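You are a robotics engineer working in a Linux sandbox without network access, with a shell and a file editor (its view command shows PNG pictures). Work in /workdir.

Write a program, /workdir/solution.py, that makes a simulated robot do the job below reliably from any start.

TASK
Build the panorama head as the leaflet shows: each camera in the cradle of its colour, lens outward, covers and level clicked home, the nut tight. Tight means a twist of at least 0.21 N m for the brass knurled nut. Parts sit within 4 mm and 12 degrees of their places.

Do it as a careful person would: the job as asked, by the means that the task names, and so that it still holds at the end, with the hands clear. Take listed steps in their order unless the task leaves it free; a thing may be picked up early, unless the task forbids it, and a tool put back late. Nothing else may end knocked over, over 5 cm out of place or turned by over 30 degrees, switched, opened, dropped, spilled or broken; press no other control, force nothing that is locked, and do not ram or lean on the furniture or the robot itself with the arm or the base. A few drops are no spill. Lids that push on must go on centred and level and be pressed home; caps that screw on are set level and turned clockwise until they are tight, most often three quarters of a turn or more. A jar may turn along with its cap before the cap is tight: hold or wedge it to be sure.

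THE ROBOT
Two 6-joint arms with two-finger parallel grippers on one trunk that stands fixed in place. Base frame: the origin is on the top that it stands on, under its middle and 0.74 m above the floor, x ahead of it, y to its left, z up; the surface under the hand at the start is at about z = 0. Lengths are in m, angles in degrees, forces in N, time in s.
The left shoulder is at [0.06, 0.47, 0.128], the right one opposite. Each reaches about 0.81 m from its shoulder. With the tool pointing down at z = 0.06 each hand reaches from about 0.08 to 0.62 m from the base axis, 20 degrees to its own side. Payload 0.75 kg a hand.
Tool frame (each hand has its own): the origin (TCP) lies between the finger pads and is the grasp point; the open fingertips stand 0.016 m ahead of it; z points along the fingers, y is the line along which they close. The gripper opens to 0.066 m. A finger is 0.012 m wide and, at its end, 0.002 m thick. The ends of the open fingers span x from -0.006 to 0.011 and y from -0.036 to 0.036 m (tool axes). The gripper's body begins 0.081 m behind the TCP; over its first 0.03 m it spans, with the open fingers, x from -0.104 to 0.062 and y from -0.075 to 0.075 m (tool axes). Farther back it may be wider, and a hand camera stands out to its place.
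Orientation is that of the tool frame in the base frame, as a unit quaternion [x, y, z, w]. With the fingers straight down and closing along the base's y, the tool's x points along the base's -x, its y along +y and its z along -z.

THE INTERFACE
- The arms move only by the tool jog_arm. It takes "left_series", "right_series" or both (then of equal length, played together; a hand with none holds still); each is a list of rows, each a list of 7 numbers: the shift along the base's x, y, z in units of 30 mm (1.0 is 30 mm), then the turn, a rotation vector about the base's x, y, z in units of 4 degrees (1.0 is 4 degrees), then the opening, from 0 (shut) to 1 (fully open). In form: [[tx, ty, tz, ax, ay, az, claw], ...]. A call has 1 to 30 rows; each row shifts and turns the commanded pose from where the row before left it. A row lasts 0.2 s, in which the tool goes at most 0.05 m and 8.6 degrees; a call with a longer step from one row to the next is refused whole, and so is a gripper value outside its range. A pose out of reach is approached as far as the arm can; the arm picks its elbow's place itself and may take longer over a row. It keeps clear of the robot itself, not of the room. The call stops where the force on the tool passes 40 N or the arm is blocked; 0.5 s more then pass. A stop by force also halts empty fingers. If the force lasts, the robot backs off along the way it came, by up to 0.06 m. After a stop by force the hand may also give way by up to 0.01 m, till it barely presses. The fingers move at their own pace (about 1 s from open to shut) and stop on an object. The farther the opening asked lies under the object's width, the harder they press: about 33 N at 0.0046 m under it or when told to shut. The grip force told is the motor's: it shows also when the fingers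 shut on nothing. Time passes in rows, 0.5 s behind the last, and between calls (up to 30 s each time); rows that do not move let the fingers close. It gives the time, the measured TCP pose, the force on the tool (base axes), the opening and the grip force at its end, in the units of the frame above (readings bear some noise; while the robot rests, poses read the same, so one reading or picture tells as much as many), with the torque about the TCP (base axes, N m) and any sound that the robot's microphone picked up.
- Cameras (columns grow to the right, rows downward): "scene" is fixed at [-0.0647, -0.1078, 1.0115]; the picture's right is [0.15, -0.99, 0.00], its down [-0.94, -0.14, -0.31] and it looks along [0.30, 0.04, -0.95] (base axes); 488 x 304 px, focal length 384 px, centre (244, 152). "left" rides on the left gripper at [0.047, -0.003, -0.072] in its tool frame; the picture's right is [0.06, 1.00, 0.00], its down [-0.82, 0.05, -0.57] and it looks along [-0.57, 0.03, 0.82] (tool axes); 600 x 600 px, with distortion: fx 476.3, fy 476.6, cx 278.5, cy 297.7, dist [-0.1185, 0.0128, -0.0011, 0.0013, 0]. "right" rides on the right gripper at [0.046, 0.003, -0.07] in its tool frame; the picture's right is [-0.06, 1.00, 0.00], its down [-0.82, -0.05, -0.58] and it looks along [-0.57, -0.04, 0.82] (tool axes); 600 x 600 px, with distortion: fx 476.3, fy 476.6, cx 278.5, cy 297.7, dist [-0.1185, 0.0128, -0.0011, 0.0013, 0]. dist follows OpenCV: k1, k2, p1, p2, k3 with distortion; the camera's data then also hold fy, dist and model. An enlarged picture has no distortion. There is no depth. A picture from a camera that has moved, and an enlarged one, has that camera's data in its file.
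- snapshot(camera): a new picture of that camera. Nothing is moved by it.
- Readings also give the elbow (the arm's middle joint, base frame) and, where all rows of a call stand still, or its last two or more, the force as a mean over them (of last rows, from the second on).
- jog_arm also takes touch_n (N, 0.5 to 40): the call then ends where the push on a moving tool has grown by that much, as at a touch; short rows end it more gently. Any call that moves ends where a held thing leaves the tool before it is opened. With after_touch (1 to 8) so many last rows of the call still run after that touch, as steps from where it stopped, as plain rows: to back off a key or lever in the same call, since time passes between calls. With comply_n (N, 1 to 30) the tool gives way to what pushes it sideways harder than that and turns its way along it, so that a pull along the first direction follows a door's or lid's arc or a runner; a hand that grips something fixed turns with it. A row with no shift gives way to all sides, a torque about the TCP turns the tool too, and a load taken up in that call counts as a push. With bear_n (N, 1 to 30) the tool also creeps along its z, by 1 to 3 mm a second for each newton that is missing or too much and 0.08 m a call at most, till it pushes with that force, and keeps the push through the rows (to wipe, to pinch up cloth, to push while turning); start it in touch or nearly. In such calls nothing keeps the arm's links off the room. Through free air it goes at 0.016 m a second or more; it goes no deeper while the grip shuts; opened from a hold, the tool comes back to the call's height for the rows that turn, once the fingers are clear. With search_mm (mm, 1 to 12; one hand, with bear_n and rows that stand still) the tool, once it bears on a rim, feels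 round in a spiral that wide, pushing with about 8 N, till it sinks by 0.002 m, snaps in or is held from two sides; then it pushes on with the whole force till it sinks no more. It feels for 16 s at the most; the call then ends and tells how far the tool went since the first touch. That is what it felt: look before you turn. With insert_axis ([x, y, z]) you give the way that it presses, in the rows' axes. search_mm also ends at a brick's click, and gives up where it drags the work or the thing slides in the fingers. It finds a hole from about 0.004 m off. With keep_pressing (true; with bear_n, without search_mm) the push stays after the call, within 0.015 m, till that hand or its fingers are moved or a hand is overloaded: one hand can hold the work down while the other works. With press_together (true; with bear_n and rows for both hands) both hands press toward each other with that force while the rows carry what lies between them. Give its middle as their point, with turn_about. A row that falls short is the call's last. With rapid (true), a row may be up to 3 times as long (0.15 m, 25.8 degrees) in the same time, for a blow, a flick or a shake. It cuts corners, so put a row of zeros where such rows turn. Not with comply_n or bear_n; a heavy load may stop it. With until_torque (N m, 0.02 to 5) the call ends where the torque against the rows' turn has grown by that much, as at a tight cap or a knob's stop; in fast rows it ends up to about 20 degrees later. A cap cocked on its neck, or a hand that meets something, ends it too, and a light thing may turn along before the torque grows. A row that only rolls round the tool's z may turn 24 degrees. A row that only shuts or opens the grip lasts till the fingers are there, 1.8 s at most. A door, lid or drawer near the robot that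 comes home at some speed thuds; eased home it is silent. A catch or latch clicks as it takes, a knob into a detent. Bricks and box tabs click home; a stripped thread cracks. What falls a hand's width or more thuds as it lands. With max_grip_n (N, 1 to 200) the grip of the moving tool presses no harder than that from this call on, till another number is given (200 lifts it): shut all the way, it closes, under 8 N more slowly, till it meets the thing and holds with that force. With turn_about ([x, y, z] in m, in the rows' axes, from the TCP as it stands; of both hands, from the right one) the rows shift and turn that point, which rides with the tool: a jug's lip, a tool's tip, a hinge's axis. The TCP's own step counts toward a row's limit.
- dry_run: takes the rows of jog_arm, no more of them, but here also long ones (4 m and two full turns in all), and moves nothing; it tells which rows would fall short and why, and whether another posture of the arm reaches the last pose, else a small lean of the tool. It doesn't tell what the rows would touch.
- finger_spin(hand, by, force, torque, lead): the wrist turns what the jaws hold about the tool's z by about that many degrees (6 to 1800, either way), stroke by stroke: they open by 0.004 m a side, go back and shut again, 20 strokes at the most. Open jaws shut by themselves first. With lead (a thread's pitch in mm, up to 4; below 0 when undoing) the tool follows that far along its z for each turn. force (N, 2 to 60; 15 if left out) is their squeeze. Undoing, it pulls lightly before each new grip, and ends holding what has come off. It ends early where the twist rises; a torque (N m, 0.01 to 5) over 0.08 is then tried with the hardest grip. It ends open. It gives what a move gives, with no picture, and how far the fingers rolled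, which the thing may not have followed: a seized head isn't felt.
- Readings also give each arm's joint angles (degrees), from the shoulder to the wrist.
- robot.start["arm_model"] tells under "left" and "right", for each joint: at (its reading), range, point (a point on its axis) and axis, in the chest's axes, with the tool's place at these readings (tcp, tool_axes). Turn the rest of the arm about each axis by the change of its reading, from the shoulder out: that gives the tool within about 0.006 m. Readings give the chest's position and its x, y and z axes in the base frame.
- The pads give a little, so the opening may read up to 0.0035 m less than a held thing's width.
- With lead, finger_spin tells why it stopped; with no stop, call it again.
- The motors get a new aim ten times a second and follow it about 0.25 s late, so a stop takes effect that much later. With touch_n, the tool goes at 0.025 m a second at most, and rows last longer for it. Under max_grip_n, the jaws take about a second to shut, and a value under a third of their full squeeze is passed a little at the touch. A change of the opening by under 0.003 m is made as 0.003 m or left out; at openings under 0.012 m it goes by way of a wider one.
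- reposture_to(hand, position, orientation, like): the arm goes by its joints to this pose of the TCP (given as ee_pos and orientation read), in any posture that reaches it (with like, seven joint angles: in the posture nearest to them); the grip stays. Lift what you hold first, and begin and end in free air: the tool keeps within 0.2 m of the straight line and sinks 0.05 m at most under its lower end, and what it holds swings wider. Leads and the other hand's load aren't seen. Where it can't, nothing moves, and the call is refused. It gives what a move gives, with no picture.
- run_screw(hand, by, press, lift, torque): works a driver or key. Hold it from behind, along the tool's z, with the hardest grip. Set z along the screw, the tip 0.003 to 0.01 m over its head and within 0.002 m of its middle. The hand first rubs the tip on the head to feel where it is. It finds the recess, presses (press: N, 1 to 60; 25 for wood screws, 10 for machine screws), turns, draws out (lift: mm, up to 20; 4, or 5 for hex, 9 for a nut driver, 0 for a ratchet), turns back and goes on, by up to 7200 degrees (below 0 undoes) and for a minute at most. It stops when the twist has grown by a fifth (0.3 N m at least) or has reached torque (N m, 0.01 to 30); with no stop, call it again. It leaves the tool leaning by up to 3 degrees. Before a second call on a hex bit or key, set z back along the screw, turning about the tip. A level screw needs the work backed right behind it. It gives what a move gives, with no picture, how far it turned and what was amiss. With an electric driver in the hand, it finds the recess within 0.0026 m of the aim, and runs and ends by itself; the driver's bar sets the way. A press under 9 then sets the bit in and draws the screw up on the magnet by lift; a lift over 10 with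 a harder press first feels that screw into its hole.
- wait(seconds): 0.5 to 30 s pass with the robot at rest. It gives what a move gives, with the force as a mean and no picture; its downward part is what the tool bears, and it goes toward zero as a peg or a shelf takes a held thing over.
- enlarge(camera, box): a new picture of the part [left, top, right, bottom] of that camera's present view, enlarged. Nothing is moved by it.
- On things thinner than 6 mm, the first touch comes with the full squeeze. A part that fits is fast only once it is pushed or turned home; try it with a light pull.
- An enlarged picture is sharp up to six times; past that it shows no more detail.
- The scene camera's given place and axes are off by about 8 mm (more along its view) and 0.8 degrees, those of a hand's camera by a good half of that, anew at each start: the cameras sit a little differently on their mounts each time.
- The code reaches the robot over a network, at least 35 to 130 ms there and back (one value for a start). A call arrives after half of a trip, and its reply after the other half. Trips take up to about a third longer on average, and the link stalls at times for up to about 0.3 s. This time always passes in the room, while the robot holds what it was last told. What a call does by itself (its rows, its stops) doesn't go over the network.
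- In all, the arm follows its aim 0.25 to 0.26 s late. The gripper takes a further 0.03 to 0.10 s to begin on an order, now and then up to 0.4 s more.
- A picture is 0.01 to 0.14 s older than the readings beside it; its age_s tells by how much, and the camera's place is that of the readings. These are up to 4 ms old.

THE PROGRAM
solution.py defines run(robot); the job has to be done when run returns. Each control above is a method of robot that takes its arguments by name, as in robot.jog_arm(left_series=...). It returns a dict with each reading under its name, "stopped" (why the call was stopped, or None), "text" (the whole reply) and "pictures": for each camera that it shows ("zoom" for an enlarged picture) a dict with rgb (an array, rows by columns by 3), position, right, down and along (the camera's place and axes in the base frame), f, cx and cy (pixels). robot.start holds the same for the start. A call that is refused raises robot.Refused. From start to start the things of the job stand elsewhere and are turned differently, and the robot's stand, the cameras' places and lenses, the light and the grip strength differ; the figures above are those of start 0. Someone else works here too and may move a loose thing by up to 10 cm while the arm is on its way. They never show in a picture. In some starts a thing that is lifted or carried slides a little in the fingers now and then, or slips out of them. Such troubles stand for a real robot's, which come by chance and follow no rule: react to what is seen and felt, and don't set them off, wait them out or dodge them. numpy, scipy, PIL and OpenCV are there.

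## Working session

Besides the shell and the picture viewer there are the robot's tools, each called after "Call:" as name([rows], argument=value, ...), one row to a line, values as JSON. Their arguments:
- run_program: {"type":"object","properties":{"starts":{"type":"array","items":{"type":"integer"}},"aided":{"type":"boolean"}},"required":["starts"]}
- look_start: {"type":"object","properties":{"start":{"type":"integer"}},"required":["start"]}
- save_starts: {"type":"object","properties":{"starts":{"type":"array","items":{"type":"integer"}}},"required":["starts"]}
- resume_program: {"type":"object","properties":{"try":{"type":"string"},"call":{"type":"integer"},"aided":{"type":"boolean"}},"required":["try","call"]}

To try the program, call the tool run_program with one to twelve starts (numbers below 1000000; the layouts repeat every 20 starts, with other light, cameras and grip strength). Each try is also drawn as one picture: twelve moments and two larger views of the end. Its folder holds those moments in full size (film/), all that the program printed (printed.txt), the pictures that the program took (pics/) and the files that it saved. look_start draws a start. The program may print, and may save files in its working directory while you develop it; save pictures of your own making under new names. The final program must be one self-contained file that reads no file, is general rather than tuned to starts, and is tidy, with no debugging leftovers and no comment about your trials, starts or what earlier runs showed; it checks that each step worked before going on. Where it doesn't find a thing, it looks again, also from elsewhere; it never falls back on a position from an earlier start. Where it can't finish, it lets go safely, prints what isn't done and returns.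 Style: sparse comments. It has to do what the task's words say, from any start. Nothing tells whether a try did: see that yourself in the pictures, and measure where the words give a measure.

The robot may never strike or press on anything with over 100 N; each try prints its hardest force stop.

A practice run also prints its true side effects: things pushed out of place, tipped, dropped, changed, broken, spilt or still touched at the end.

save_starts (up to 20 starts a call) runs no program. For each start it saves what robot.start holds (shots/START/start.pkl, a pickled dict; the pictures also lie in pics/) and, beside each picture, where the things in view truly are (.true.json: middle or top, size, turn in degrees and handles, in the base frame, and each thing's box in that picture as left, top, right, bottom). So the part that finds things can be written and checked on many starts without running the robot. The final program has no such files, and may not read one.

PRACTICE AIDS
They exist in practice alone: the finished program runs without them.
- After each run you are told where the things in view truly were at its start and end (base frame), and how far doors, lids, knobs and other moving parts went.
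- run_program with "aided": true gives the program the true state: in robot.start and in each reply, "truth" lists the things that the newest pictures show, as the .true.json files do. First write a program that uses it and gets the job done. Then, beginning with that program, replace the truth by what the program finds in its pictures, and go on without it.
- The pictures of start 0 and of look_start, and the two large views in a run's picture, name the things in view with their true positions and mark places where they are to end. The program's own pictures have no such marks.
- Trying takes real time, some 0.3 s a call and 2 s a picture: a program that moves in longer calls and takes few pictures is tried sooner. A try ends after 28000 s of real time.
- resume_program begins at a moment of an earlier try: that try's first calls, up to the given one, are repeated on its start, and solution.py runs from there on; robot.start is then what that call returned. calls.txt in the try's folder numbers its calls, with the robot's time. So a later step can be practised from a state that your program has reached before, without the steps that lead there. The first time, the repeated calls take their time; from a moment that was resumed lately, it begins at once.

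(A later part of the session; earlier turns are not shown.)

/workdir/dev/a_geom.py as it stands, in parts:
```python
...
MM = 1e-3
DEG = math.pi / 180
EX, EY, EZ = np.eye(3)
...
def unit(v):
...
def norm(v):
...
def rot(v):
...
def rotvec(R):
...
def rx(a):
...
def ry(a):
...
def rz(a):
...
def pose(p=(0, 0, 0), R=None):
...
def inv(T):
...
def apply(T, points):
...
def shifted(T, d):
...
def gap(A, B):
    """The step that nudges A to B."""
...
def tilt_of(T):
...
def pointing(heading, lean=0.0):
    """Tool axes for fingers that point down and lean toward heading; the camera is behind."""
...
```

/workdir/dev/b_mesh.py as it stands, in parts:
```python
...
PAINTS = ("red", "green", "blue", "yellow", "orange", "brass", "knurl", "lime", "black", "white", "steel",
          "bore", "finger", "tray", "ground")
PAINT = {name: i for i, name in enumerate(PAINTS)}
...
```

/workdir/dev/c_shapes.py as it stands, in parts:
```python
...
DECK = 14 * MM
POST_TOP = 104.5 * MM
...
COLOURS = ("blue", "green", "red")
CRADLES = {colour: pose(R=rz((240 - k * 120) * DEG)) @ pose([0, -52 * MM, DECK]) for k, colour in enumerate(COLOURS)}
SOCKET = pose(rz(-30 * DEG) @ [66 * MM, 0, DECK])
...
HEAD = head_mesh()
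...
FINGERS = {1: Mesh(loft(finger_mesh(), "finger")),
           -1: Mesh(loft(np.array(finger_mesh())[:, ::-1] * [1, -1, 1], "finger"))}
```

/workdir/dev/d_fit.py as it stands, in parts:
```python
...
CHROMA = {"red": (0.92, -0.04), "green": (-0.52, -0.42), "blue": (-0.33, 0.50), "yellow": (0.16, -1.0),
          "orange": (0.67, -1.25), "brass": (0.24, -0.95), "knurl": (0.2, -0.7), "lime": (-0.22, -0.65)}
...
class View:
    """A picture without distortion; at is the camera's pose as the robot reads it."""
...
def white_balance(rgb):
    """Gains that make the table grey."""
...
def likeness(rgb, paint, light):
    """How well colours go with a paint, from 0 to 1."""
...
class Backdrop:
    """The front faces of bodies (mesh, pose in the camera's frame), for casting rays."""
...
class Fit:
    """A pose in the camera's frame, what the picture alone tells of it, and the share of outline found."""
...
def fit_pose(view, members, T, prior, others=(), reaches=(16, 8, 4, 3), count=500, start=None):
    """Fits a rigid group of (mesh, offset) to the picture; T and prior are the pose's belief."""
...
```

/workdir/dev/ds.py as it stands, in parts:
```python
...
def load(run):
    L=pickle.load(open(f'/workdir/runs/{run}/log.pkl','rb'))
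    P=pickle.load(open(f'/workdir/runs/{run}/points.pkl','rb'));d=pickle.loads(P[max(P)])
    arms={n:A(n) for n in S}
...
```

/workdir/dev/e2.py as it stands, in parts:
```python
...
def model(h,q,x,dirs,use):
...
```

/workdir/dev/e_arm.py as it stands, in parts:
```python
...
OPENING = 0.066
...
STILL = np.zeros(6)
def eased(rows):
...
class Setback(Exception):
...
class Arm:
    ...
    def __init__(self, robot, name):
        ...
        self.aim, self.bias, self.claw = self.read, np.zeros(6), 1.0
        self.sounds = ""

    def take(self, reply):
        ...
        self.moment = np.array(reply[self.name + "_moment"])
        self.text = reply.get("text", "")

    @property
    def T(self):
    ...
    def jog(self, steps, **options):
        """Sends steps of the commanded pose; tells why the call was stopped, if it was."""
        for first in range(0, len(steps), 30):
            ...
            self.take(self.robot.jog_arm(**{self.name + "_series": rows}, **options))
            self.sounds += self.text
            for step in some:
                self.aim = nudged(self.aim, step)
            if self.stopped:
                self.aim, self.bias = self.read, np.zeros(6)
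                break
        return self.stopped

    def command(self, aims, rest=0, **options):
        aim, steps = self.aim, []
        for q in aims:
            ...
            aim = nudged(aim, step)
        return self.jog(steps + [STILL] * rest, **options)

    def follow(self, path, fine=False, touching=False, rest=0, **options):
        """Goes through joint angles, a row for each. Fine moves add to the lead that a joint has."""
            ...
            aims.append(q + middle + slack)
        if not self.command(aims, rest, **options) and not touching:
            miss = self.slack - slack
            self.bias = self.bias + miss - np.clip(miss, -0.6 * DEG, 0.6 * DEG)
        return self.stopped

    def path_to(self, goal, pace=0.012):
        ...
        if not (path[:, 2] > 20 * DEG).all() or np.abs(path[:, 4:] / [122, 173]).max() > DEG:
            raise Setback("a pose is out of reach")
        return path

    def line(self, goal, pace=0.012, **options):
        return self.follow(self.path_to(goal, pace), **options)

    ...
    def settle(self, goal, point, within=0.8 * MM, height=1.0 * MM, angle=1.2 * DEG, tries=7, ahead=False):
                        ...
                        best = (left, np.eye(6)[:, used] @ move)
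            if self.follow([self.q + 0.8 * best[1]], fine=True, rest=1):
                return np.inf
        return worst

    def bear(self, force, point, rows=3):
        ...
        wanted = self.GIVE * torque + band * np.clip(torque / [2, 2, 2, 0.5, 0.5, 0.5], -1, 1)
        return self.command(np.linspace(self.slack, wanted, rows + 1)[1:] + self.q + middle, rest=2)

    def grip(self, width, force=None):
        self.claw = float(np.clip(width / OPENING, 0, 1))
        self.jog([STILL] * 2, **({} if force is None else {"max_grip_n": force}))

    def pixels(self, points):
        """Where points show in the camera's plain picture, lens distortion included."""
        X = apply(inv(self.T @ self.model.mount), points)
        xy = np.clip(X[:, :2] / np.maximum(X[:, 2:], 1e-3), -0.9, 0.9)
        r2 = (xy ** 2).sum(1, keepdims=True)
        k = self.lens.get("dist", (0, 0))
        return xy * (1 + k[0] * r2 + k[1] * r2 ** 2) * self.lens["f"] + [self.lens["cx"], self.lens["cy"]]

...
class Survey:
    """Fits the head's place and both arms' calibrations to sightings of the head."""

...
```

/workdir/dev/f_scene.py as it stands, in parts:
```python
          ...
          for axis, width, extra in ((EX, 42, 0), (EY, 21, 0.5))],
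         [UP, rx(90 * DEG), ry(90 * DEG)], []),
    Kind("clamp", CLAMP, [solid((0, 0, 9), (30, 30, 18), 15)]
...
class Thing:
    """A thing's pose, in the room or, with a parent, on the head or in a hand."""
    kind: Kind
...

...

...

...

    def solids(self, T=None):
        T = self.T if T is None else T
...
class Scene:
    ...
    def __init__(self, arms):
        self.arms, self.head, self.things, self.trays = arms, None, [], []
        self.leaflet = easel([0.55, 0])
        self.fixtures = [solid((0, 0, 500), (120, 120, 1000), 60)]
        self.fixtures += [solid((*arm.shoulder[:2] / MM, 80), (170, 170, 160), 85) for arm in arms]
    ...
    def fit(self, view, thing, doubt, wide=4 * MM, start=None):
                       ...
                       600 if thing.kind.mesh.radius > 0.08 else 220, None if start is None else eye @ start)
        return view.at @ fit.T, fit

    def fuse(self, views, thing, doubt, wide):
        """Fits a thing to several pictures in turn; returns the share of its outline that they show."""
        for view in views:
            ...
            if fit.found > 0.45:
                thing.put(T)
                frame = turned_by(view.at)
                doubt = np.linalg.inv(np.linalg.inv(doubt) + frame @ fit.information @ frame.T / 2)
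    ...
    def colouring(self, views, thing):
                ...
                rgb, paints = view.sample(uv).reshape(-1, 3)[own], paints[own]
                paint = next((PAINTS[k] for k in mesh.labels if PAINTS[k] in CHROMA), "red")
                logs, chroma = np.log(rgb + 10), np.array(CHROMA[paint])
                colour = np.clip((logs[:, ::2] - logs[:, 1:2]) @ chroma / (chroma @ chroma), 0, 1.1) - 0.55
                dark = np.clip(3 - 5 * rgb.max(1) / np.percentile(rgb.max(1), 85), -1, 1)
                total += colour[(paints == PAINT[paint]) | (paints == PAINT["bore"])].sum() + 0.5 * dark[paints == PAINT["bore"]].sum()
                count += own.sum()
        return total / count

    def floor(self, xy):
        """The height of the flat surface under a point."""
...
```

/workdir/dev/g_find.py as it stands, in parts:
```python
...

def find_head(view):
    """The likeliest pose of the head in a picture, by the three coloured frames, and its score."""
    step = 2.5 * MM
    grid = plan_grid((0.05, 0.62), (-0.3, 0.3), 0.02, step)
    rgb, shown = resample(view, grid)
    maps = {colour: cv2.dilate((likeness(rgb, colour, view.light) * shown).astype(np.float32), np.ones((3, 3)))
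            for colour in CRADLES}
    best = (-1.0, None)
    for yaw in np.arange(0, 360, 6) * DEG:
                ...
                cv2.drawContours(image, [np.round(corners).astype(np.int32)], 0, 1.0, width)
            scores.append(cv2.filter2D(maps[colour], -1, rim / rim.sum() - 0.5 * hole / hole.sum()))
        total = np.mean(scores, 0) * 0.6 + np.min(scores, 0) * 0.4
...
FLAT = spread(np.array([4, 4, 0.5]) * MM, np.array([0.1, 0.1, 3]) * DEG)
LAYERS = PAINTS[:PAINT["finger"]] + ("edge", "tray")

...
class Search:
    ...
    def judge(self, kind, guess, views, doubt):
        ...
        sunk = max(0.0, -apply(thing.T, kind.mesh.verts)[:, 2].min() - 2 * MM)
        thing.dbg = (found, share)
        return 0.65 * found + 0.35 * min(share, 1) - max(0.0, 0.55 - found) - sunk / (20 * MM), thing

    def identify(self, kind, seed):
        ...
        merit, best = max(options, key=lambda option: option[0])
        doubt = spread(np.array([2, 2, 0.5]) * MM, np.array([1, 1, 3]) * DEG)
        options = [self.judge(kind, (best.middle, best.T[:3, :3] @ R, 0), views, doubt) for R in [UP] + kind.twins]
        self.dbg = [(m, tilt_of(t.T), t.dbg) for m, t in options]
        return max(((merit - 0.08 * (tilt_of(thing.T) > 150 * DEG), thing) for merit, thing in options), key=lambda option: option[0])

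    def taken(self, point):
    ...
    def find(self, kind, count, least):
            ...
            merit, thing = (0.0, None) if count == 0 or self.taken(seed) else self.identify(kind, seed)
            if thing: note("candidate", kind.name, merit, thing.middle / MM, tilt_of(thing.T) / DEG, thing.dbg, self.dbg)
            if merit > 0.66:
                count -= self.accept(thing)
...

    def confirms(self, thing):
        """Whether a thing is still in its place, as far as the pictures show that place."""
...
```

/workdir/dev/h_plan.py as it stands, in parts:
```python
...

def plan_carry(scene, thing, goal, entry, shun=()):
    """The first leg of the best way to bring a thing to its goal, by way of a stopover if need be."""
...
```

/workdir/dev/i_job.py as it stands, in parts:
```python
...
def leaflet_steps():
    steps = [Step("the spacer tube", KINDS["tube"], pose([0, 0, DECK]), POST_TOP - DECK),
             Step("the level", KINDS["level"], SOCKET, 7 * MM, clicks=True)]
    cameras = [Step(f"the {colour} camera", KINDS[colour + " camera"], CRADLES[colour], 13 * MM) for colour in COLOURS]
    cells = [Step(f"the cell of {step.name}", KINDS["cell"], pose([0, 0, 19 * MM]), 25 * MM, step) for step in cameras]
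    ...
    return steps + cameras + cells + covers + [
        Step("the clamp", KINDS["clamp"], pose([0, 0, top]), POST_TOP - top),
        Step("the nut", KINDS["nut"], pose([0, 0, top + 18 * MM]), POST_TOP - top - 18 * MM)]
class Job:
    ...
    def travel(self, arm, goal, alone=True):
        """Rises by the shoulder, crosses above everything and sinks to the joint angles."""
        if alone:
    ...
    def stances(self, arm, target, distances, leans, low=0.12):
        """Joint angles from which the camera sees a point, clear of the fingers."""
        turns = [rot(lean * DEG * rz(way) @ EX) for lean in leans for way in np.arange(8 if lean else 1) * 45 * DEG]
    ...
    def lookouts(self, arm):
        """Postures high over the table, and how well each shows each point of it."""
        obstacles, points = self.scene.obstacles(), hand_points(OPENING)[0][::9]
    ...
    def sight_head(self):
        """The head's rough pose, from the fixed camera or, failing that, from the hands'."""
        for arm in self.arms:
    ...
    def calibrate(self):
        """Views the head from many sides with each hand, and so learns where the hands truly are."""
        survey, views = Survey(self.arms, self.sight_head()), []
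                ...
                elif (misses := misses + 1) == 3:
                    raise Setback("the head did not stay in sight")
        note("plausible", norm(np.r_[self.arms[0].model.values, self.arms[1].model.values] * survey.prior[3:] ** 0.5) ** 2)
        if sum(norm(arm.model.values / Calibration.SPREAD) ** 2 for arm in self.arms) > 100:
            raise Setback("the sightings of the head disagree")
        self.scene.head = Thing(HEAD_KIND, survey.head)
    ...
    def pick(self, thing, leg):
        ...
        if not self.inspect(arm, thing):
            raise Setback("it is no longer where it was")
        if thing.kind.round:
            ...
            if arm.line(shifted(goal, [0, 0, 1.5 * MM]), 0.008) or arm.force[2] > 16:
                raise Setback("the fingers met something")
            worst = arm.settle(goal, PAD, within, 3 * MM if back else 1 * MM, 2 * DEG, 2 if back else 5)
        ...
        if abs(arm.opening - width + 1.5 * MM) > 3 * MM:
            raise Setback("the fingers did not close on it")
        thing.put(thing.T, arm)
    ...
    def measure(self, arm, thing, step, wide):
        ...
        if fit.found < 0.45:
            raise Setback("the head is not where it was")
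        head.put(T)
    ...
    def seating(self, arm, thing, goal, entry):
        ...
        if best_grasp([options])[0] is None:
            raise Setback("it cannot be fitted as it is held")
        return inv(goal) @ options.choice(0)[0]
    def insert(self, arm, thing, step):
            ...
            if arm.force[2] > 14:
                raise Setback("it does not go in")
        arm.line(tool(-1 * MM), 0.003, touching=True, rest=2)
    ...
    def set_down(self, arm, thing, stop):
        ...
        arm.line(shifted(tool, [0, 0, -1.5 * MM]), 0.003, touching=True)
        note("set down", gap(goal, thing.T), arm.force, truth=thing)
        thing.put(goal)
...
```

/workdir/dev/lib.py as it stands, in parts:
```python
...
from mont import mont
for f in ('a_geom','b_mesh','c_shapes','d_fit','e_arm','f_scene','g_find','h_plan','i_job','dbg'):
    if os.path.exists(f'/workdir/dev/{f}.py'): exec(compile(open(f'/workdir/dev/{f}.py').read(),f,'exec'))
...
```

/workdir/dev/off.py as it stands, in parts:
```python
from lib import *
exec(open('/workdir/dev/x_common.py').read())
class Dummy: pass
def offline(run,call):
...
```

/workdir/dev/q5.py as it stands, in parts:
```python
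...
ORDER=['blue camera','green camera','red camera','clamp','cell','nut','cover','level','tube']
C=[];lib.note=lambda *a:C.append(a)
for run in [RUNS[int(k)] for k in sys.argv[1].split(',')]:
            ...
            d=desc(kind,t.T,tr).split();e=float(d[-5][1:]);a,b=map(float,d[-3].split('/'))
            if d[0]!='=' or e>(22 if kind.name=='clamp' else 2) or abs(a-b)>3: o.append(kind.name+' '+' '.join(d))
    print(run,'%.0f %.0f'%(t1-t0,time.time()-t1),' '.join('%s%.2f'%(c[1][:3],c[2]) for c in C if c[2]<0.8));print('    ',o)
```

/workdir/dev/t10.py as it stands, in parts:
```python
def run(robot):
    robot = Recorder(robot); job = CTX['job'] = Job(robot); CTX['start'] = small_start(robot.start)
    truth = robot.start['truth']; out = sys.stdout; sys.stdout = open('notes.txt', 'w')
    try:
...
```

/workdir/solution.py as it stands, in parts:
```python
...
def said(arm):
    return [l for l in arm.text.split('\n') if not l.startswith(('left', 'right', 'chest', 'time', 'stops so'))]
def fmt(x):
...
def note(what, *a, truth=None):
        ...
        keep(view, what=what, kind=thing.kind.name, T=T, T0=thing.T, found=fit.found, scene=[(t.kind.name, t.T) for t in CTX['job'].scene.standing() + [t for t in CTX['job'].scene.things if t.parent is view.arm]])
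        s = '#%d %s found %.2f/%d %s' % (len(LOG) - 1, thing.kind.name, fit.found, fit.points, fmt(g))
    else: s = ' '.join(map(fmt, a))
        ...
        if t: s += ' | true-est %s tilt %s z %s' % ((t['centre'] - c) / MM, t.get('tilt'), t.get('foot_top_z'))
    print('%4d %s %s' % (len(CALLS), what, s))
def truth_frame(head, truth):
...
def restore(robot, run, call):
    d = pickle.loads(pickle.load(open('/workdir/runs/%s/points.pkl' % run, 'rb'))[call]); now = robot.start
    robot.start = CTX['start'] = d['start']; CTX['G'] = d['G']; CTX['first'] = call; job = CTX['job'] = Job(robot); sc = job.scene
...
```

View /workdir/start0/pics/000_scene.png

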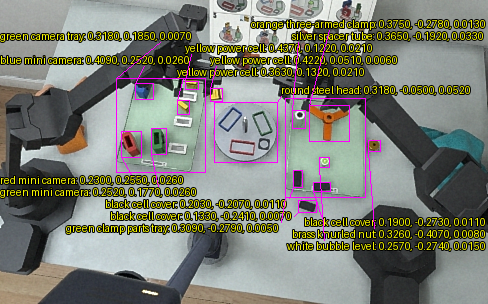

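```bash
cd /workdir/dev && cp -r /workdir/dev /workdir/dev_bak_ctx5 && python - <<'E'
import re
def sub(f,a,b,n=1):
    s=open(f).read(); assert s.count(a)>=1,(f,a); open(f,'w').write(s.replace(a,b) if n==0 else s.replace(a,b,n))
# ---- arm
sub('e_arm.py','''        self.sounds = ""
''','''        self.clicked, self.way_out = False, None
''')
sub('e_arm.py','''        self.text = reply.get("text", "")
''','''        self.text = reply.get("text", "")
        self.twist = abs(self.moment @ self.read[:3, 2])
''')
sub('e_arm.py','''        """Sends steps of the commanded pose; tells why the call was stopped, if it was."""''','''        """Sends steps of the commanded pose. A stop that was not asked for is a setback."""''')
sub('e_arm.py','''            self.sounds += self.text
''','''            self.clicked |= "snap" in self.text
''')
sub('e_arm.py','''                self.aim, self.bias = self.read, np.zeros(6)
                break
        return self.stopped

    def command(self, aims, rest=0, **options):''','''                self.aim, self.bias = self.read, np.zeros(6)
                if "until_torque" in options and "torque" in self.stopped:
                    return
                raise Setback(f"the {self.name} arm was stopped: {self.stopped}")

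    def command(self, aims, rest=0):''')
sub('e_arm.py','''        return self.jog(steps + [STILL] * rest, **options)''','''        self.jog(steps + [STILL] * rest)''')
sub('e_arm.py','''touching=False, rest=0, **options):''','''touching=False, rest=0):''')
sub('e_arm.py','''        if not self.command(aims, rest, **options) and not touching:''','''        self.command(aims, rest)
        if not touching:''')
sub('e_arm.py','''0.6 * DEG, 0.6 * DEG)
        return self.stopped
''','''0.6 * DEG, 0.6 * DEG)
''')
sub('e_arm.py','''        return self.follow(self.path_to(goal, pace), **options)''','''        self.follow(self.path_to(goal, pace), **options)''')
sub('e_arm.py','''            if self.follow([self.q + 0.8 * best[1]], fine=True, rest=1):
                return np.inf
''','''            self.follow([self.q + 0.8 * best[1]], fine=True, rest=1)
''')
sub('e_arm.py','''        return self.command(np.linspace(self.slack, wanted, rows + 1)[1:] + self.q + middle, rest=2)
''','''        self.command(np.linspace(self.slack, wanted, rows + 1)[1:] + self.q + middle, rest=2)

    def roll(self, angle, pace=22 * DEG, **options):
        """Turns the hand about its own axis, clockwise as seen from behind."""
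        rows = int(abs(angle) / pace) + 1
        self.jog([np.r_[0, 0, 0, self.aim[:3, 2] * angle / rows]] * rows + [STILL] * 2, **options)

    def wiggle(self):
        t = np.linspace(0, 4 * math.pi, 21)
        radius = 5 * MM * np.sin(t / 4)
        loop = np.c_[radius * np.cos(t), radius * np.sin(t), np.zeros((len(t), 3)), 4 * DEG * np.sin(1.5 * t)]
        self.jog(list(np.diff(loop, axis=0)))
''')
# ---- scene
sub('f_scene.py','''         [UP, rx(90 * DEG), ry(90 * DEG)], []),''','''         [UP, rx(90 * DEG), ry(90 * DEG)], [OVER]),''')
sub('f_scene.py','''    def solids(self, T=None):''','''    def twin(self, R):
        """The local pose after a turn about the middle."""
        return self.local @ pose(self.kind.mesh.centre, R) @ pose(-self.kind.mesh.centre)

    def solids(self, T=None):''')
sub('f_scene.py','''        return view.at @ fit.T, fit
''','''        T = view.at @ fit.T
        if thing.kind.round:
            T = T @ pose(R=rz(-rotvec(inv(thing.T) @ T)[2]))
        return T, fit
''')
sub('f_scene.py','''                thing.put(T)
                frame''','''                thing.put(T, thing.parent)
                frame''')
sub('f_scene.py','''                total += colour[(paints == PAINT[paint]) | (paints == PAINT["bore"])].sum() + 0.5 * dark[paints == PAINT["bore"]].sum()
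''','''                bore = paints == PAINT["bore"]
                total += colour[(paints < len(CHROMA)) | bore].sum() * (paint in CHROMA) + 0.5 * dark[bore].sum()
''')
sub('f_scene.py','''                paint = next((PAINTS[k] for k in mesh.labels if PAINTS[k] in CHROMA), "red")
                logs, chroma = np.log(rgb + 10), np.array(CHROMA[paint])
''','''                paint = PAINTS[mesh.labels.min()]
                logs, chroma = np.log(rgb + 10), np.array(CHROMA.get(paint, (1, 0)))
''')
sub('f_scene.py','''    def floor(self, xy):''','''    def untwin(self, views, thing, doubt, wide, margin):
        """Like fuse, but also tries the poses that look much the same; these have to win by a margin."""
        options = []
        for k, local in enumerate([thing.twin(R) for R in [UP] + thing.kind.twins]):
            thing.local = local
            found = self.fuse(views, thing, doubt, wide)
            merit = found + 8 * self.colouring(views, thing) - 0.15 * (tilt_of(thing.T) > 150 * DEG) - margin * (k > 0)
            options.append((merit, found, thing.local))
        note("twins", thing.kind.name, *["%.2f/%.2f" % option[:2] for option in options])
        _, found, thing.local = max(options, key=lambda option: option[0])
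        return found

    def floor(self, xy):''')
sub('f_scene.py','''        self.leaflet = easel([0.55, 0])
''','''        self.leaflet, self.mirages = easel([0.55, 0]), []
''')
# ---- finder
sub('g_find.py','''def find_head(view):
    """The likeliest pose of the head in a picture, by the three coloured frames, and its score."""''','''def find_head(views, filled=()):
    """The likeliest pose of the head in pictures, by the three coloured cradles, and its score."""''')
sub('g_find.py','''    rgb, shown = resample(view, grid)
    maps = {colour: cv2.dilate((likeness(rgb, colour, view.light) * shown).astype(np.float32), np.ones((3, 3)))
            for colour in CRADLES}
''','''    samples = [(*resample(view, grid), view.light) for view in views]
    count = np.maximum(sum(shown for _, shown, _ in samples), 1)
    maps = {colour: sum(likeness(rgb, colour, light) * shown for rgb, shown, light in samples) / count for colour in COLOURS}
    maps = {colour: cv2.dilate(plan.astype(np.float32), np.ones((3, 3))) for colour, plan in maps.items()}
''')
sub('g_find.py','''rim / rim.sum() - 0.5 * hole / hole.sum()))''','''rim / rim.sum() - 0.5 * (colour not in filled) * hole / hole.sum()))''')
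sub('g_find.py','''        thing.dbg = (found, share)
''','')
sub('g_find.py','''        doubt = spread(np.array([2, 2, 0.5]) * MM, np.array([1, 1, 3]) * DEG)
        options = [self.judge(kind, (best.middle, best.T[:3, :3] @ R, 0), views, doubt) for R in [UP] + kind.twins]
        self.dbg = [(m, tilt_of(t.T), t.dbg) for m, t in options]
        return max(((merit - 0.08 * (tilt_of(thing.T) > 150 * DEG), thing) for merit, thing in options), key=lambda option: option[0])
''','''        if merit < 0.3:
            return merit, best
        self.scene.untwin(views, best, NEAR, 3 * MM, 0.0)
        merit, best = self.judge(kind, (best.middle, best.T[:3, :3], merit), views, NEAR)
        mistakes = sum(other is kind and norm(place - best.middle) < 15 * MM for other, place in self.scene.mirages)
        return merit - 0.1 * mistakes, best
''')
sub('g_find.py','''            if thing: note("candidate", kind.name, merit, thing.middle / MM, tilt_of(thing.T) / DEG, thing.dbg, self.dbg)
''','''            note("candidate", kind.name, merit, thing and thing.middle / MM, thing and tilt_of(thing.T) / DEG, quiet=thing is None)
''')
sub('g_find.py','''LAYERS = PAINTS''','''NEAR = spread(np.array([2, 2, 0.5]) * MM, np.array([1, 1, 3]) * DEG)
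LAYERS = PAINTS''')
s=open('g_find.py').read(); i=s.index('    def confirms(self, thing):')
open('g_find.py','w').write(s[:i]+'''    def shows(self, thing, doubt, wide=3 * MM):
        """The share of a thing's outline that the pictures show in its place; None if they don't show that place."""
        views, before = self.witnesses(thing.middle, min(thing.kind.mesh.radius, 0.06), 4), thing.local
        if len(views) < 2:
            return None
        found = self.scene.fuse(views, thing, doubt, wide)
        note("shows", thing.kind.name, found, gap(before, thing.local))
        if found < 0.55:
            thing.local = before
        return found

    def misses(self, thing, doubt):
        found = self.shows(thing, doubt)
        return found is not None and found < 0.55

    def find_head(self, filled):
        head = self.scene.head
        before, head.local = head.local, find_head(self.views, filled)[0]
        self.scene.fuse(self.witnesses(head.middle, 0.06, 4), head, 4 * FLAT, 10 * MM)
        if (self.shows(head, FLAT) or 0) < 0.55:
            head.local = before
            return False
        return True
''')
# ---- planner
s=open('h_plan.py').read(); i=s.index('def plan_carry(')
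open('h_plan.py','w').write(s[:i]+'''def free_spots(obstacles, kind):
    """Up to three clear places on the table, near where both arms reach."""
    spots = plan_grid((0.14, 0.45), (-0.39, 0.4), 6 * MM, 0.03).reshape(-1, 3)
    spots = spots[obstacles.distances(spots).min(0) > kind.mesh.radius + 22 * MM, :2]
    chosen = []
    for xy in sorted(spots, key=lambda xy: norm((xy - [0.2, 0]) * [1, 1.5])):
        if len(chosen) < 3 and all(norm(xy - other) > 0.07 for other in chosen):
            chosen.append(xy)
    return chosen


def plan_carry(scene, thing, step, shunned):
    """The first leg of the best way to bring a thing to its seat, by way of a stopover if need be."""
    kind, arms, obstacles = thing.kind, scene.arms, scene.obstacles([thing])
    picks = [Stances(arm, thing, thing.T, obstacles, upright=35 * DEG) for arm in arms]
    for pick, (arm, tool) in itertools.product(picks, shunned):
        if arm is pick.arm and norm(tool[:3, 3] - thing.middle) < 0.05:
            pick.cost += 3 * ((pick.tools[..., :3, :3] * tool[:3, :3]).sum((-1, -2)) > 2.8)
    places = [Stances(arm, thing, step.goal_for(arm), obstacles, step.entry, upright=step.upright) for arm in arms]
    best = Leg(np.inf)
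    for pick, place in zip(picks, places):
        grasp, cost = best_grasp([pick, place], kind.costs, best.cost)
        if grasp is not None:
            best = Leg(cost, pick.arm, pick, grasp)
    detour = 5.0
    if best.cost < detour + 2:
        return best
    for rests in (kind.rests[:1], [R for R in kind.rests if abs(R[2, 2]) < 0.1]):
        turning = not rests or rests[0] is not UP
        if turning and (best.arm or tilt_of(thing.T) < 100 * DEG):
            break
        headings = spins(1 if kind.round and not turning else 12)
        for xy, R, heading in itertools.product(free_spots(obstacles, kind), rests, headings):
            stop = kind.resting(xy, heading @ R)
            second = 0.0 if turning else min(best_grasp(
                [Stances(place.arm, thing, stop, obstacles, upright=35 * DEG), place], kind.costs, best.cost - detour)[1]
                for place in places)
            for pick in picks if second + detour < best.cost else ():
                down = Stances(pick.arm, thing, stop, obstacles, 5 * MM, upright=35 * DEG)
                grasp, first = best_grasp([pick, down], kind.costs, best.cost - detour - second)
                if grasp is not None:
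                    best = Leg(first + second + detour, pick.arm, pick, grasp, stop)
    return best


def plan_landing(scene, thing, goal, entry, upright):
    """The cost and the best of the equal poses in which a thing, as it is held, can reach a goal."""
    options = Stances(thing.parent, thing, goal, scene.obstacles(), entry, grasps=inv(thing.local)[None], upright=upright)
    grasp, cost = best_grasp([options])
    return cost, None if grasp is None else options.choice(0)[0]


def plan_stop(scene, thing):
    """Where a held thing can be put down, upright if that can be."""
    kind, best = thing.kind, (np.inf, None)
    for rest, xy, heading in itertools.product(kind.rests, free_spots(scene.obstacles(), kind), spins(8)):
        extra = 0 if rest is UP else 6
        if extra < best[0] and abs(rest[2, 2] % 1 - 0.5) > 0.4:
            cost, stop = plan_landing(scene, thing, kind.resting(xy, heading @ rest), 5 * MM, 35 * DEG)
            best = min(best, (cost + extra, stop), key=lambda option: option[0])
    return best[1]
''')
E
git -C /workdir status >/dev/null 2>&1 || echo nogit
mv i_job.py old_job.py
cat > i_bench.py <<'E'


# ------------------------------------------------------ moving and looking

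SEARCH_ORDER = [KINDS[name] for name in [colour + " camera" for colour in COLOURS]
                + ["clamp", "cell", "nut", "cover", "level", "tube"]]


class Bench:
    """Moves the arms about over the table and keeps the scene up to date."""

    def __init__(self, robot):
        self.robot = robot
        self.arms = [Arm(robot, "left"), Arm(robot, "right")]
        self.scene = Scene(self.arms)
        self.unsure = []

    def held(self, arm):
        return next((thing for thing in self.scene.things if thing.parent is arm), None)

    def travel(self, arm, goal, alone=True):
        """Rises by the shoulder, crosses above everything and sinks to the joint angles."""
        if goal is None:
            raise Setback("a pose is out of reach")
        if alone:
            self.park(self.arms[arm is self.arms[0]])
        thing = self.held(arm)
        points = hand_points(arm.opening)[0][::5]
        if thing:
            points = np.vstack([points, thing.corners(thing.local)])
        first, last = (raised(arm, q, points, CRUISE) for q in (arm.q, goal))
        lever = np.array([0.5, 0.5, 0.4, 0.3, 0.3, 0.2])
        claw, arm.claw = arm.claw, arm.claw if thing else arm.opening / OPENING
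        path = []
        for a, b, pace in ((arm.q, first, 0.025), (first, last, 0.028 if thing else 0.04), (last, goal, 0.02)):
            if np.abs(b - a).max() > 0.01 * DEG:
                leg = a + np.outer(eased(int(1.3 * np.abs((b - a) * lever).max() / pace) + 3), b - a)
                path += [raised(arm, q, points, CRUISE) for q in leg] if b is last else list(leg)
        arm.claw = claw
        if path:
            arm.follow(path)

    def park(self, arm):
        q = arm.solve(pose([0.26, 0.42 * arm.side, 0.2], pointing(0, 10 * DEG)))
        if np.abs(q - arm.q)[:3].max() > 8 * DEG:
            self.travel(arm, q, alone=False)

    def viewpoints(self, arm, target, leans, low):
        """Joint angles from which the camera sees a point, clear of the fingers."""
        turns = [rot(lean * DEG * rz(way) @ EX) for lean in leans for way in np.arange(8 if lean else 1) * 45 * DEG]
        tools = np.array([viewpoint(target, distance, R @ pointing(heading * DEG))
                          for R in turns for heading in range(0, 360, 30) for distance in (0.24, 0.3)])
        obstacles, points = self.scene.obstacles(), hand_points(OPENING)[0][::9]
        return [q for q, T in zip(arm.model.rough_joints(tools), tools) if posture_cost(q) < 4
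                and apply(T, points)[:, 2].min() > low and obstacles.clearance(apply(T, points)) > 0.03]

    def lookouts(self, arm):
        """Postures high over the table, and how well each shows each point of it."""
        obstacles, points = self.scene.obstacles(), hand_points(OPENING)[0][::9]
        fingers = Backdrop([(mesh, inv(arm.model.mount) @ pose([6 * MM, side * 27 * MM, 0]))
                            for side, mesh in FINGERS.items()])
        options = []
        for waist, shoulder, elbow, lean, roll in itertools.product(
                range(-15, 106, 15), (-40, -20, 0, 15, 30), (40, 60, 80, 100), (0, 20, 40), range(-150, 151, 50)):
            q = np.radians([-arm.side * waist, shoulder, elbow, 0, 180 - lean - shoulder - elbow, roll])
            if posture_cost(q) <= 2:
                T = arm.model.tool(q)
                hand = apply(T, points)
                if hand[:, 2].min() > 0.17 and obstacles.clearance(hand) > 0.03:
                    options.append((q, coverage(T @ arm.model.mount, fingers)))
        return [np.array(column) for column in zip(*options)]

    def survey(self, need, count):
        """Yields pictures, taken by the empty hands, of the places that most need looking at."""
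        arms = sorted((arm for arm in self.arms if not self.held(arm)), key=lambda arm: abs(arm.T[1, 3]))
        need = need * (self.scene.obstacles().distances(TABLE)[:4].min(0) > 0)
        for arm in arms:
            side = np.clip(0.5 + arm.side * TABLE[:, 1] / 0.2, 0, 1) if len(arms) > 1 else 1.0
            share = count if arm is arms[-1] else round(count * (need * side).sum() / need.sum())
            count -= share
            angles, cover = self.lookouts(arm) if share else (None, None)
            for _ in range(share):
                best = (cover @ (need * side) / (1 + 0.1 * np.abs(angles - arm.q).max(1))).argmax()
                self.travel(arm, angles[best])
                if arm.claw < 1:
                    arm.grip(OPENING)
                need *= 1 - 0.7 * cover[best]
                cover[np.abs(angles - angles[best])[:, :5].max(1) < 12 * DEG] *= 0.5
                yield arm.look()

    def sight_head(self):
        """The head's rough pose, from the fixed camera or, failing that, from the hands'."""
        for arm in self.arms:
            self.park(arm)
        picture = self.robot.snapshot(camera="scene")["pictures"]["scene"]
        head, score = find_head([View(picture, white_balance(picture["rgb"]))])
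        views = self.survey(np.exp(-(TABLE[:, 1] / 0.2) ** 2), 8)
        while score < 0.5 and (view := next(views, None)):
            head, score = max((head, score), find_head([view]), key=lambda found: found[1])
        note("head sighted", score, head[:3, 3] / MM)
        return head

    def calibrate(self):
        """Views the head from many sides with each hand, and so learns where the hands truly are."""
        survey, views = Survey(self.arms, self.sight_head()), []
        self.scene.leaflet = easel([survey.head[0, 3] + 0.11, 0])
        weight, prior = np.linalg.inv(spread(0.5 * MM, 0.15 * DEG)), np.linalg.inv(spread(0.02, 5 * DEG))

        def worth(q):
            J = survey.expect(arm, q)[1]
            gain = np.linalg.slogdet(np.eye(6) + weight @ J @ survey.covariance @ J.T)[1]
            tried = sum(view.arm is arm and norm(view.q - q) < 25 * DEG for view in views)
            return gain - 0.3 * np.abs(q - arm.q).max() - 10 * tried

        # The first hand looks once more at the end, in case the head was moved between the two.
        for arm, wanted in zip(self.arms * 2, (6, 7, 7)):
            misses = 0
            while (good := sum(owner is arm for owner, _, _ in survey.sightings)) < wanted:
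                leans, low = ((0, 15, 30), 0.15) if good else ((0, 10, 20), 0.18)
                self.travel(arm, max(self.viewpoints(arm, survey.head[:3, 3] + [0, 0, 0.02], leans, low), key=worth, default=None))
                view = arm.look()
                start = survey.expect(arm, view.q)[0] if good > 1 else inv(view.at) @ find_head([view])[0]
                fit = fit_pose(view, [(HEAD, np.eye(4))], start, prior, self.scene.bodies(view), (30, 16, 8, 4, 3), 700)
                views.append(view)
                note("sighting", arm.name, fit.found, survey.surprise(arm, view.q, fit))
                if fit.found > 0.7 and survey.surprise(arm, view.q, fit) < 60:
                    survey.add(arm, view.q, fit)
                    misses = 0
                elif (misses := misses + 1) == 3:
                    raise Setback("the head did not stay in sight")
        note("plausible", sum(norm(arm.model.values / Calibration.SPREAD) ** 2 for arm in self.arms))
        if sum(norm(arm.model.values / Calibration.SPREAD) ** 2 for arm in self.arms) > 100:
            raise Setback("the sightings of the head disagree")
        self.scene.head = Thing(HEAD_KIND, survey.head)
        for view in views:
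            view.tool = view.arm.model.tool(view.q)
            view.at = view.tool @ view.arm.model.mount
        return views

    def lose(self, thing):
        self.scene.things.remove(thing)
        self.unsure.append(thing.middle)

    def missing(self):
        known = [thing.kind for thing in self.scene.things]
        counts = {kind: (3 if kind.name in ("cell", "cover") else 1) - known.count(kind) for kind in SEARCH_ORDER}
        return {kind: count for kind, count in counts.items() if count}

    def take_stock(self, views, least, whole, step=None):
        """Checks the known things against pictures and finds the missing ones, in the step's seat, too."""
        scene, search = self.scene, Search(self.scene, views)
        note("stock", len(views), least, views=views)
        if whole:
            scene.leaflet = find_leaflet(views)[0] or scene.leaflet
            search.find_trays()
        filled = [thing.kind.name.split()[0] for thing in scene.things if thing.parent is scene.head]
        sure = not search.misses(scene.head, FLAT) or search.find_head(filled)
        for thing in [thing for thing in scene.things if thing.parent is None]:
            if search.misses(thing, 2 * NEAR):
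                self.lose(thing)
        if step and step.kind in self.missing():
            thing = Thing(step.kind, step.goal)
            if (search.shows(thing, spread(3 * MM, 8 * DEG), 6 * MM) or 0) > 0.7:
                scene.things.append(thing)
        for thing in scene.standing():
            search.hide(thing)
        for kind, count in self.missing().items():
            self.unsure += search.find(kind, count, least)
        note("stock taken", sure, *[kind.name for kind in self.missing()])
        if sure and not self.missing():
            self.unsure = []

    def search(self, step):
        """Looks round the unsure places, and ever wider, until all things are accounted for."""
        views = []
        for radius, count, least in ((0.08, 3, 0.6), (0.16, 6, 0.55), (None, 12, 0.47)):
            if radius is None or self.unsure:
                need = np.ones(len(TABLE)) if radius is None else np.max(
                    [np.exp(-np.linalg.norm((TABLE - place)[:, :2] / radius, axis=1) ** 2) for place in self.unsure], 0)
                views += self.survey(need, count)
                self.take_stock(views, least, radius is None, step)
                if not self.unsure and not self.missing():
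                    break
        self.unsure = []
E
python - <<'E'
s=open('/workdir/dev/i_bench.py').read()
s=s.replace('''        claw, arm.claw = arm.claw, arm.claw if thing else arm.opening / OPENING
''','').replace('''        arm.claw = claw
''','')
open('/workdir/dev/i_bench.py','w').write(s)
E
cat > j_job.py <<'E'


# --------------------------------------------------------------------- job

GRIP = 18.0
TIP = np.array([3.6, 0, 15.8]) * MM
HOME = 2.5 * MM
NUT_SEAT, THREAD_START, THREAD_PITCH = 90 * MM, 97 * MM, 1.25 * MM
STROKE = 155 * DEG


def plumb(arm, point):
    """The least turn away from the upright that lets the arm's tool reach down along it to a point."""
    axis = np.cross(unit((point - arm.shoulder) * [1, 1, 0]), EZ)
    turns = [rot(axis * lean) for lean in np.arange(0, 30, 0.5) * DEG]
    return next((R for R in turns if arm.model.joints(pose(point, R @ pointing(0)))[2] > 30 * DEG), turns[-1])


@dataclass
class Step:
    """A part, its seat on an earlier one, and how far above that seat it first meets its guide."""
    name: str
    kind: Kind
    base: "Step" = None
    seat: np.ndarray = None
    entry: float = 0.0
    clicks: bool = False
    thing: Thing = None
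    clicked: bool = False
    tries: int = 0

    @property
    def screws(self):
        return self.kind.name == "nut"

    @property
    def upright(self):
        return (2 if self.screws else 17) * DEG

    @property
    def goal(self):
        return self.base.thing.T @ self.seat

    def goal_for(self, arm):
        """The goal; the nut, which is turned by the wrist, leans as the hand has to."""
        goal = self.goal
        return pose(goal[:3, 3], plumb(arm, goal[:3, 3] + [0, 0, 30 * MM]) @ goal[:3, :3]) if self.screws else goal

    def holds(self, thing):
        T = inv(self.goal) @ thing.T
        turn = tilt_of(T) if self.kind.round else min(norm(rotvec(T[:3, :3] @ R)) for R in self.kind.symmetry)
        return norm(T[:3, 3]) < 3 * MM and turn < 7 * DEG


def leaflet_steps():
    head = Step("the head", HEAD_KIND)
    cameras = [Step(f"the {colour} camera", KINDS[colour + " camera"], head, CRADLES[colour], 13 * MM) for colour in COLOURS]
    top = DECK + 58 * MM
    return [head, Step("the spacer tube", KINDS["tube"], head, pose([0, 0, DECK]), POST_TOP - DECK),
            Step("the level", KINDS["level"], head, SOCKET, 7 * MM, clicks=True), *cameras,
            *[Step(step.name + "'s cell", KINDS["cell"], step, pose([0, 0, 19 * MM]), 25 * MM) for step in cameras],
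            *[Step(step.name + "'s cover", KINDS["cover"], step, pose([0, 0, 44 * MM]), 10 * MM, True) for step in cameras],
            Step("the clamp", KINDS["clamp"], head, pose([0, 0, top]), POST_TOP - top),
            Step("the nut", KINDS["nut"], head, pose([0, 0, THREAD_START]), POST_TOP - THREAD_START)]


def measure_held(scene, view, thing, wide):
    """Finds how a thing lies in the fingers, where it may have slid or swung; tells whether it did."""
    doubt = spread(np.array([2.5, 1, 2.5]) * MM, np.array([3, 6, 4]) * DEG, view.tool[:3, :3])
    options = [scene.fit(view, thing, doubt, wide)]
    if options[0][1].found < 0.75:
        for swing, slide in itertools.product((-30, -15, 0, 15, 30), (-5, 0, 6)):
            start = shifted(view.tool @ pose(PAD, ry(swing * DEG)) @ pose(-PAD) @ thing.local, [0, 0, -slide * MM])
            options.append(scene.fit(view, thing, 9 * doubt, 4 * MM, start))
    T, fit = max(options, key=lambda option: option[1].found + 0.08 * (option is options[0]))
    note("in hand", thing, T, fit, view)
    if fit.found > 0.5:
        thing.put(T, view.arm)
    return fit.found > 0.5


def measure_head(bench, view, wide):
    head = bench.scene.head
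    T, fit = bench.scene.fit(view, head, spread(np.array([1.5, 1.5, 0.7]) * MM, np.array([0.15, 0.15, 0.6]) * DEG), wide)
    note("head", head, T, fit, view)
    if fit.found < 0.55:
        bench.unsure.append(head.middle)
        raise Setback("the head is not where it was")
    head.put(T)


def release(arm):
    arm.grip(arm.opening + 9 * MM)
    arm.way_out = None
    arm.follow(arm.q + np.outer(eased(6), arm.at_height(arm.q, PAD, apply(arm.T, PAD)[2] + 22 * MM) - arm.q))


class Fitting:
    """Brings a held thing home into its seat."""

    def __init__(self, bench, thing, step):
        self.bench, self.scene, self.arm, self.thing, self.step = bench, bench.scene, thing.parent, thing, step
        self.turn = None
        self.choose_turn()

    def choose_turn(self):
        arm, thing, step = self.arm, self.thing, self.step
        _, goal = plan_landing(self.scene, thing, step.goal_for(arm), step.entry, step.upright)
        if goal is None or (step.screws and thing.local[2, 2] > -math.cos(6 * DEG)):
            raise Setback("it cannot be fitted as it is held")
        if step.screws:
            goal = goal @ pose(R=rz(arm.model.joints(goal @ inv(thing.local))[5] + STROKE))
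        self.turn = inv(step.goal) @ goal

    @property
    def goal(self):
        return self.step.goal @ self.turn

    @property
    def height(self):
        return self.thing.T[2, 3] - self.goal[2, 3]

    @property
    def foot(self):
        return self.thing.local[:3, 3]

    def tool(self, height):
        return shifted(self.goal, [0, 0, height]) @ inv(self.thing.local)

    def over_entry(self, q, height):
        return self.arm.at_height(q, self.foot, self.goal[2, 3] + self.step.entry + height)

    def poised(self):
        q = self.arm.model.joints(self.tool(self.step.entry))
        if not q[2] > 22 * DEG:
            raise Setback("its seat is out of reach as it is held")
        return self.over_entry(q, 9 * MM)

    def measure(self, wide):
        """One picture of the held thing and of what it goes into."""
        base = self.step.base.thing
        view = self.arm.look(np.vstack([self.thing.corners(), self.goal[:3, 3] + 0.05 * np.vstack([UP[:2], -UP[:2]])]))
        if not measure_held(self.scene, view, self.thing, wide):
            raise Setback("it is not seen in the fingers")
        measure_head(self.bench, view, wide)
        if base is not self.scene.head:
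            T, fit = self.scene.fit(view, base, spread(np.array([0.5, 0.5, 0.2]) * MM, np.array([0.3, 0.3, 0.8]) * DEG), 2 * MM)
            note("base", base, T, fit, view)
            if fit.found > 0.5:
                base.put(T, self.scene.head)

    def enter(self):
        """Aims from just above, and then sinks by the shoulder alone, which keeps the aim."""
        arm, thing = self.arm, self.thing
        self.bench.travel(arm, raised(arm, self.poised(), thing.corners(thing.local), CRUISE))
        self.measure(5 * MM)
        arm.follow(arm.q + np.outer(eased(10), self.poised() - arm.q))
        self.measure(2.5 * MM)
        worst = arm.settle(self.tool(self.step.entry), self.foot, 0.5 * MM, ahead=True, tries=8)
        note("aimed", worst, self.height, gap(self.goal, thing.T))
        arm.clicked, arm.way_out = False, self.tool(self.step.entry + 6 * MM)
        arm.follow([self.over_entry(arm.q, h * MM) for h in (5, 2.5, 1, -1, -3, -5)], fine=True, touching=True, rest=2)
        note("entered", self.height, gap(self.goal, thing.T), arm.force)

    def lower(self):
        """Feels the way down, pushing harder and wiggling where it sticks."""
        arm, thing = self.arm, self.thing
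        for push in (7, 8, 14, 20):
            before = np.inf
            while HOME < self.height < before - 1.5 * MM:
                before = self.height
                arm.line(self.tool(max(before - 9 * MM, -1 * MM)), 0.005, touching=True, rest=2)
            note("down", self.height, gap(self.goal, thing.T), arm.force)
            arm.bear(-push * EZ, self.foot)
            measure_held(self.scene, arm.look(thing.corners(), margin=50), thing, 4 * MM)
            note("borne", push, self.height, gap(self.goal, thing.T), arm.force, arm.clicked)
            if self.height < HOME:
                return
            if tilt_of(thing.T) > 8 * DEG or (push > 7 and self.height > self.step.entry - 2 * MM):
                break
            arm.wiggle()
        raise Setback("it does not go in")

    def click(self, point):
        for force in (12, 16, 20, 24, 28):
            if self.arm.clicked or self.arm.force[2] > 33:
                break
            self.arm.bear(-force * EZ, point)
            note("pushed", force, self.arm.force, self.arm.clicked, apply(self.arm.T, point)[2])
        self.arm.bear(-2 * EZ, point)

    def press(self):
        """Presses the released thing home with the shut fingertips."""
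        arm, R = self.arm, self.arm.T[:3, :3]
        above = pose(self.thing.middle + self.thing.kind.mesh.centre + [0, 0, 8 * MM] - R @ TIP, R)
        arm.line(above)
        arm.grip(0)
        arm.settle(above, TIP, 1.5 * MM, 2 * MM, 3 * DEG)
        arm.line(shifted(above, [0, 0, -9 * MM]), 0.004, touching=True)
        self.click(TIP)
        arm.line(shifted(above, [0, 0, 10 * MM]))
        arm.grip(50 * MM)

    def engage(self):
        """Turns the nut onto the thread under a light push, and tries it with a light pull."""
        arm = self.arm
        for _ in range(3):
            for _ in range(5):
                arm.bear(-5 * EZ, self.foot)
                arm.roll(0.4 * STROKE)
                note("engaging", self.height, gap(self.goal, self.thing.T)[:3] / MM, arm.force, arm.twist * 10)
            before = self.height
            arm.bear(7 * EZ, self.foot)
            note("pulled", self.height, arm.force)
            if self.height < min(before + 1.5 * MM, 2.5 * MM):
                return
            arm.bear(-2 * EZ, self.foot)
            arm.roll(-STROKE - arm.q[5])
        raise Setback("it does not take the thread")

    def run(self):
        arm, thing, step = self.arm, self.thing, self.step
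        self.enter()
        if step.screws:
            self.engage()
        else:
            self.lower()
        if step.clicks:
            self.click(self.foot)
        else:
            arm.bear(-1 * EZ, self.foot)
        thing.put(step.goal if step.screws else self.goal)
        release(arm)
        if step.clicks and not arm.clicked:
            self.press()
        step.clicked = arm.clicked
        view, placed = arm.look(thing.corners(), margin=60), thing.T
        found = self.scene.untwin([view], thing, spread(np.array([1, 1, 2]) * MM, 2 * DEG), 4 * MM, 0.25)
        note("after", thing, placed, found, view)
        if found < 0.55 or not step.holds(thing):
            self.bench.lose(thing)
            raise Setback("it is not seen in its seat")
        if step.clicks and not step.clicked:
            raise Setback("it did not click")
        thing.put(placed, self.scene.head)
        step.thing = thing


class Job(Bench):
    def __init__(self, robot):
        super().__init__(robot)
        self.steps = leaflet_steps()
        self.shunned, self.misfits, self.tight = [], 0, False

    def prepare(self):
        for arm in self.arms:
            arm.reposture(arm.q)
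        views = self.calibrate()
        self.steps[0].thing = self.scene.head
        views += self.survey(np.ones(len(TABLE)), 12)
        self.take_stock(views, 0.6, True)

    def inspect(self, arm, thing):
        """Looks closely at a loose thing; tells whether it lies much as was thought."""
        view, before = arm.look(thing.corners(), margin=60), thing.T
        found = self.scene.untwin([view], thing, spread(np.array([5, 5, 1.5]) * MM, np.array([3, 3, 8]) * DEG), 5 * MM, 0.12)
        note("inspect", thing, before, found, view)
        if found < 0.55:
            self.scene.mirages.append((thing.kind, thing.middle))
            self.lose(thing)
            raise Setback("it is no longer where it was")
        change = gap(before, thing.T)
        return norm(change[:3]) < 6 * MM and norm(change[3:]) < 12 * DEG

    def pick(self, thing, leg):
        """Takes a thing up, unless it turns out to need another plan."""
        arm = leg.arm
        _, tool, opening = leg.pick.choice(leg.grasp)
        hold, width = inv(thing.T) @ tool, thing.kind.widths[leg.grasp]
        arm.claw = opening / OPENING
        self.travel(arm, arm.solve(leg.pick.course(tool)[2]))
        if not self.inspect(arm, thing):
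            return
        tool = thing.T @ hold
        self.shunned.append((arm, tool))
        arm.way_out = tool @ pose([0, 0, -30 * MM])
        for back, within in ((18 * MM, 1.5 * MM), (0, 1.0 * MM)):
            goal = tool @ pose([0, 0, -back])
            arm.line(shifted(goal, [0, 0, 1.5 * MM]), 0.008, touching=not back)
            note("approach", gap(goal, arm.T), arm.force)
            worst = arm.settle(goal, PAD, within, 3 * MM if back else 1 * MM, 2 * DEG, 2 if back else 4)
        note("settled", worst, gap(tool, arm.T), arm.force)
        if worst > 3.5:
            self.unsure.append(thing.middle)
            raise Setback("the fingers met something")
        arm.grip(0, GRIP)
        note("grip", arm.opening, width)
        if abs(arm.opening - width + 1.5 * MM) > 3.5 * MM:
            arm.grip(opening)
            self.unsure.append(thing.middle)
            raise Setback("the fingers did not close on it")
        lift = 18 * MM
        if norm((thing.middle - self.scene.head.middle)[:2]) < 0.01:
            lift = max(lift, POST_TOP + 8 * MM - thing.T[2, 3])
        thing.put(thing.T, arm)
        thing.local[1, 3] -= apply(thing.local @ hold, PAD)[1]
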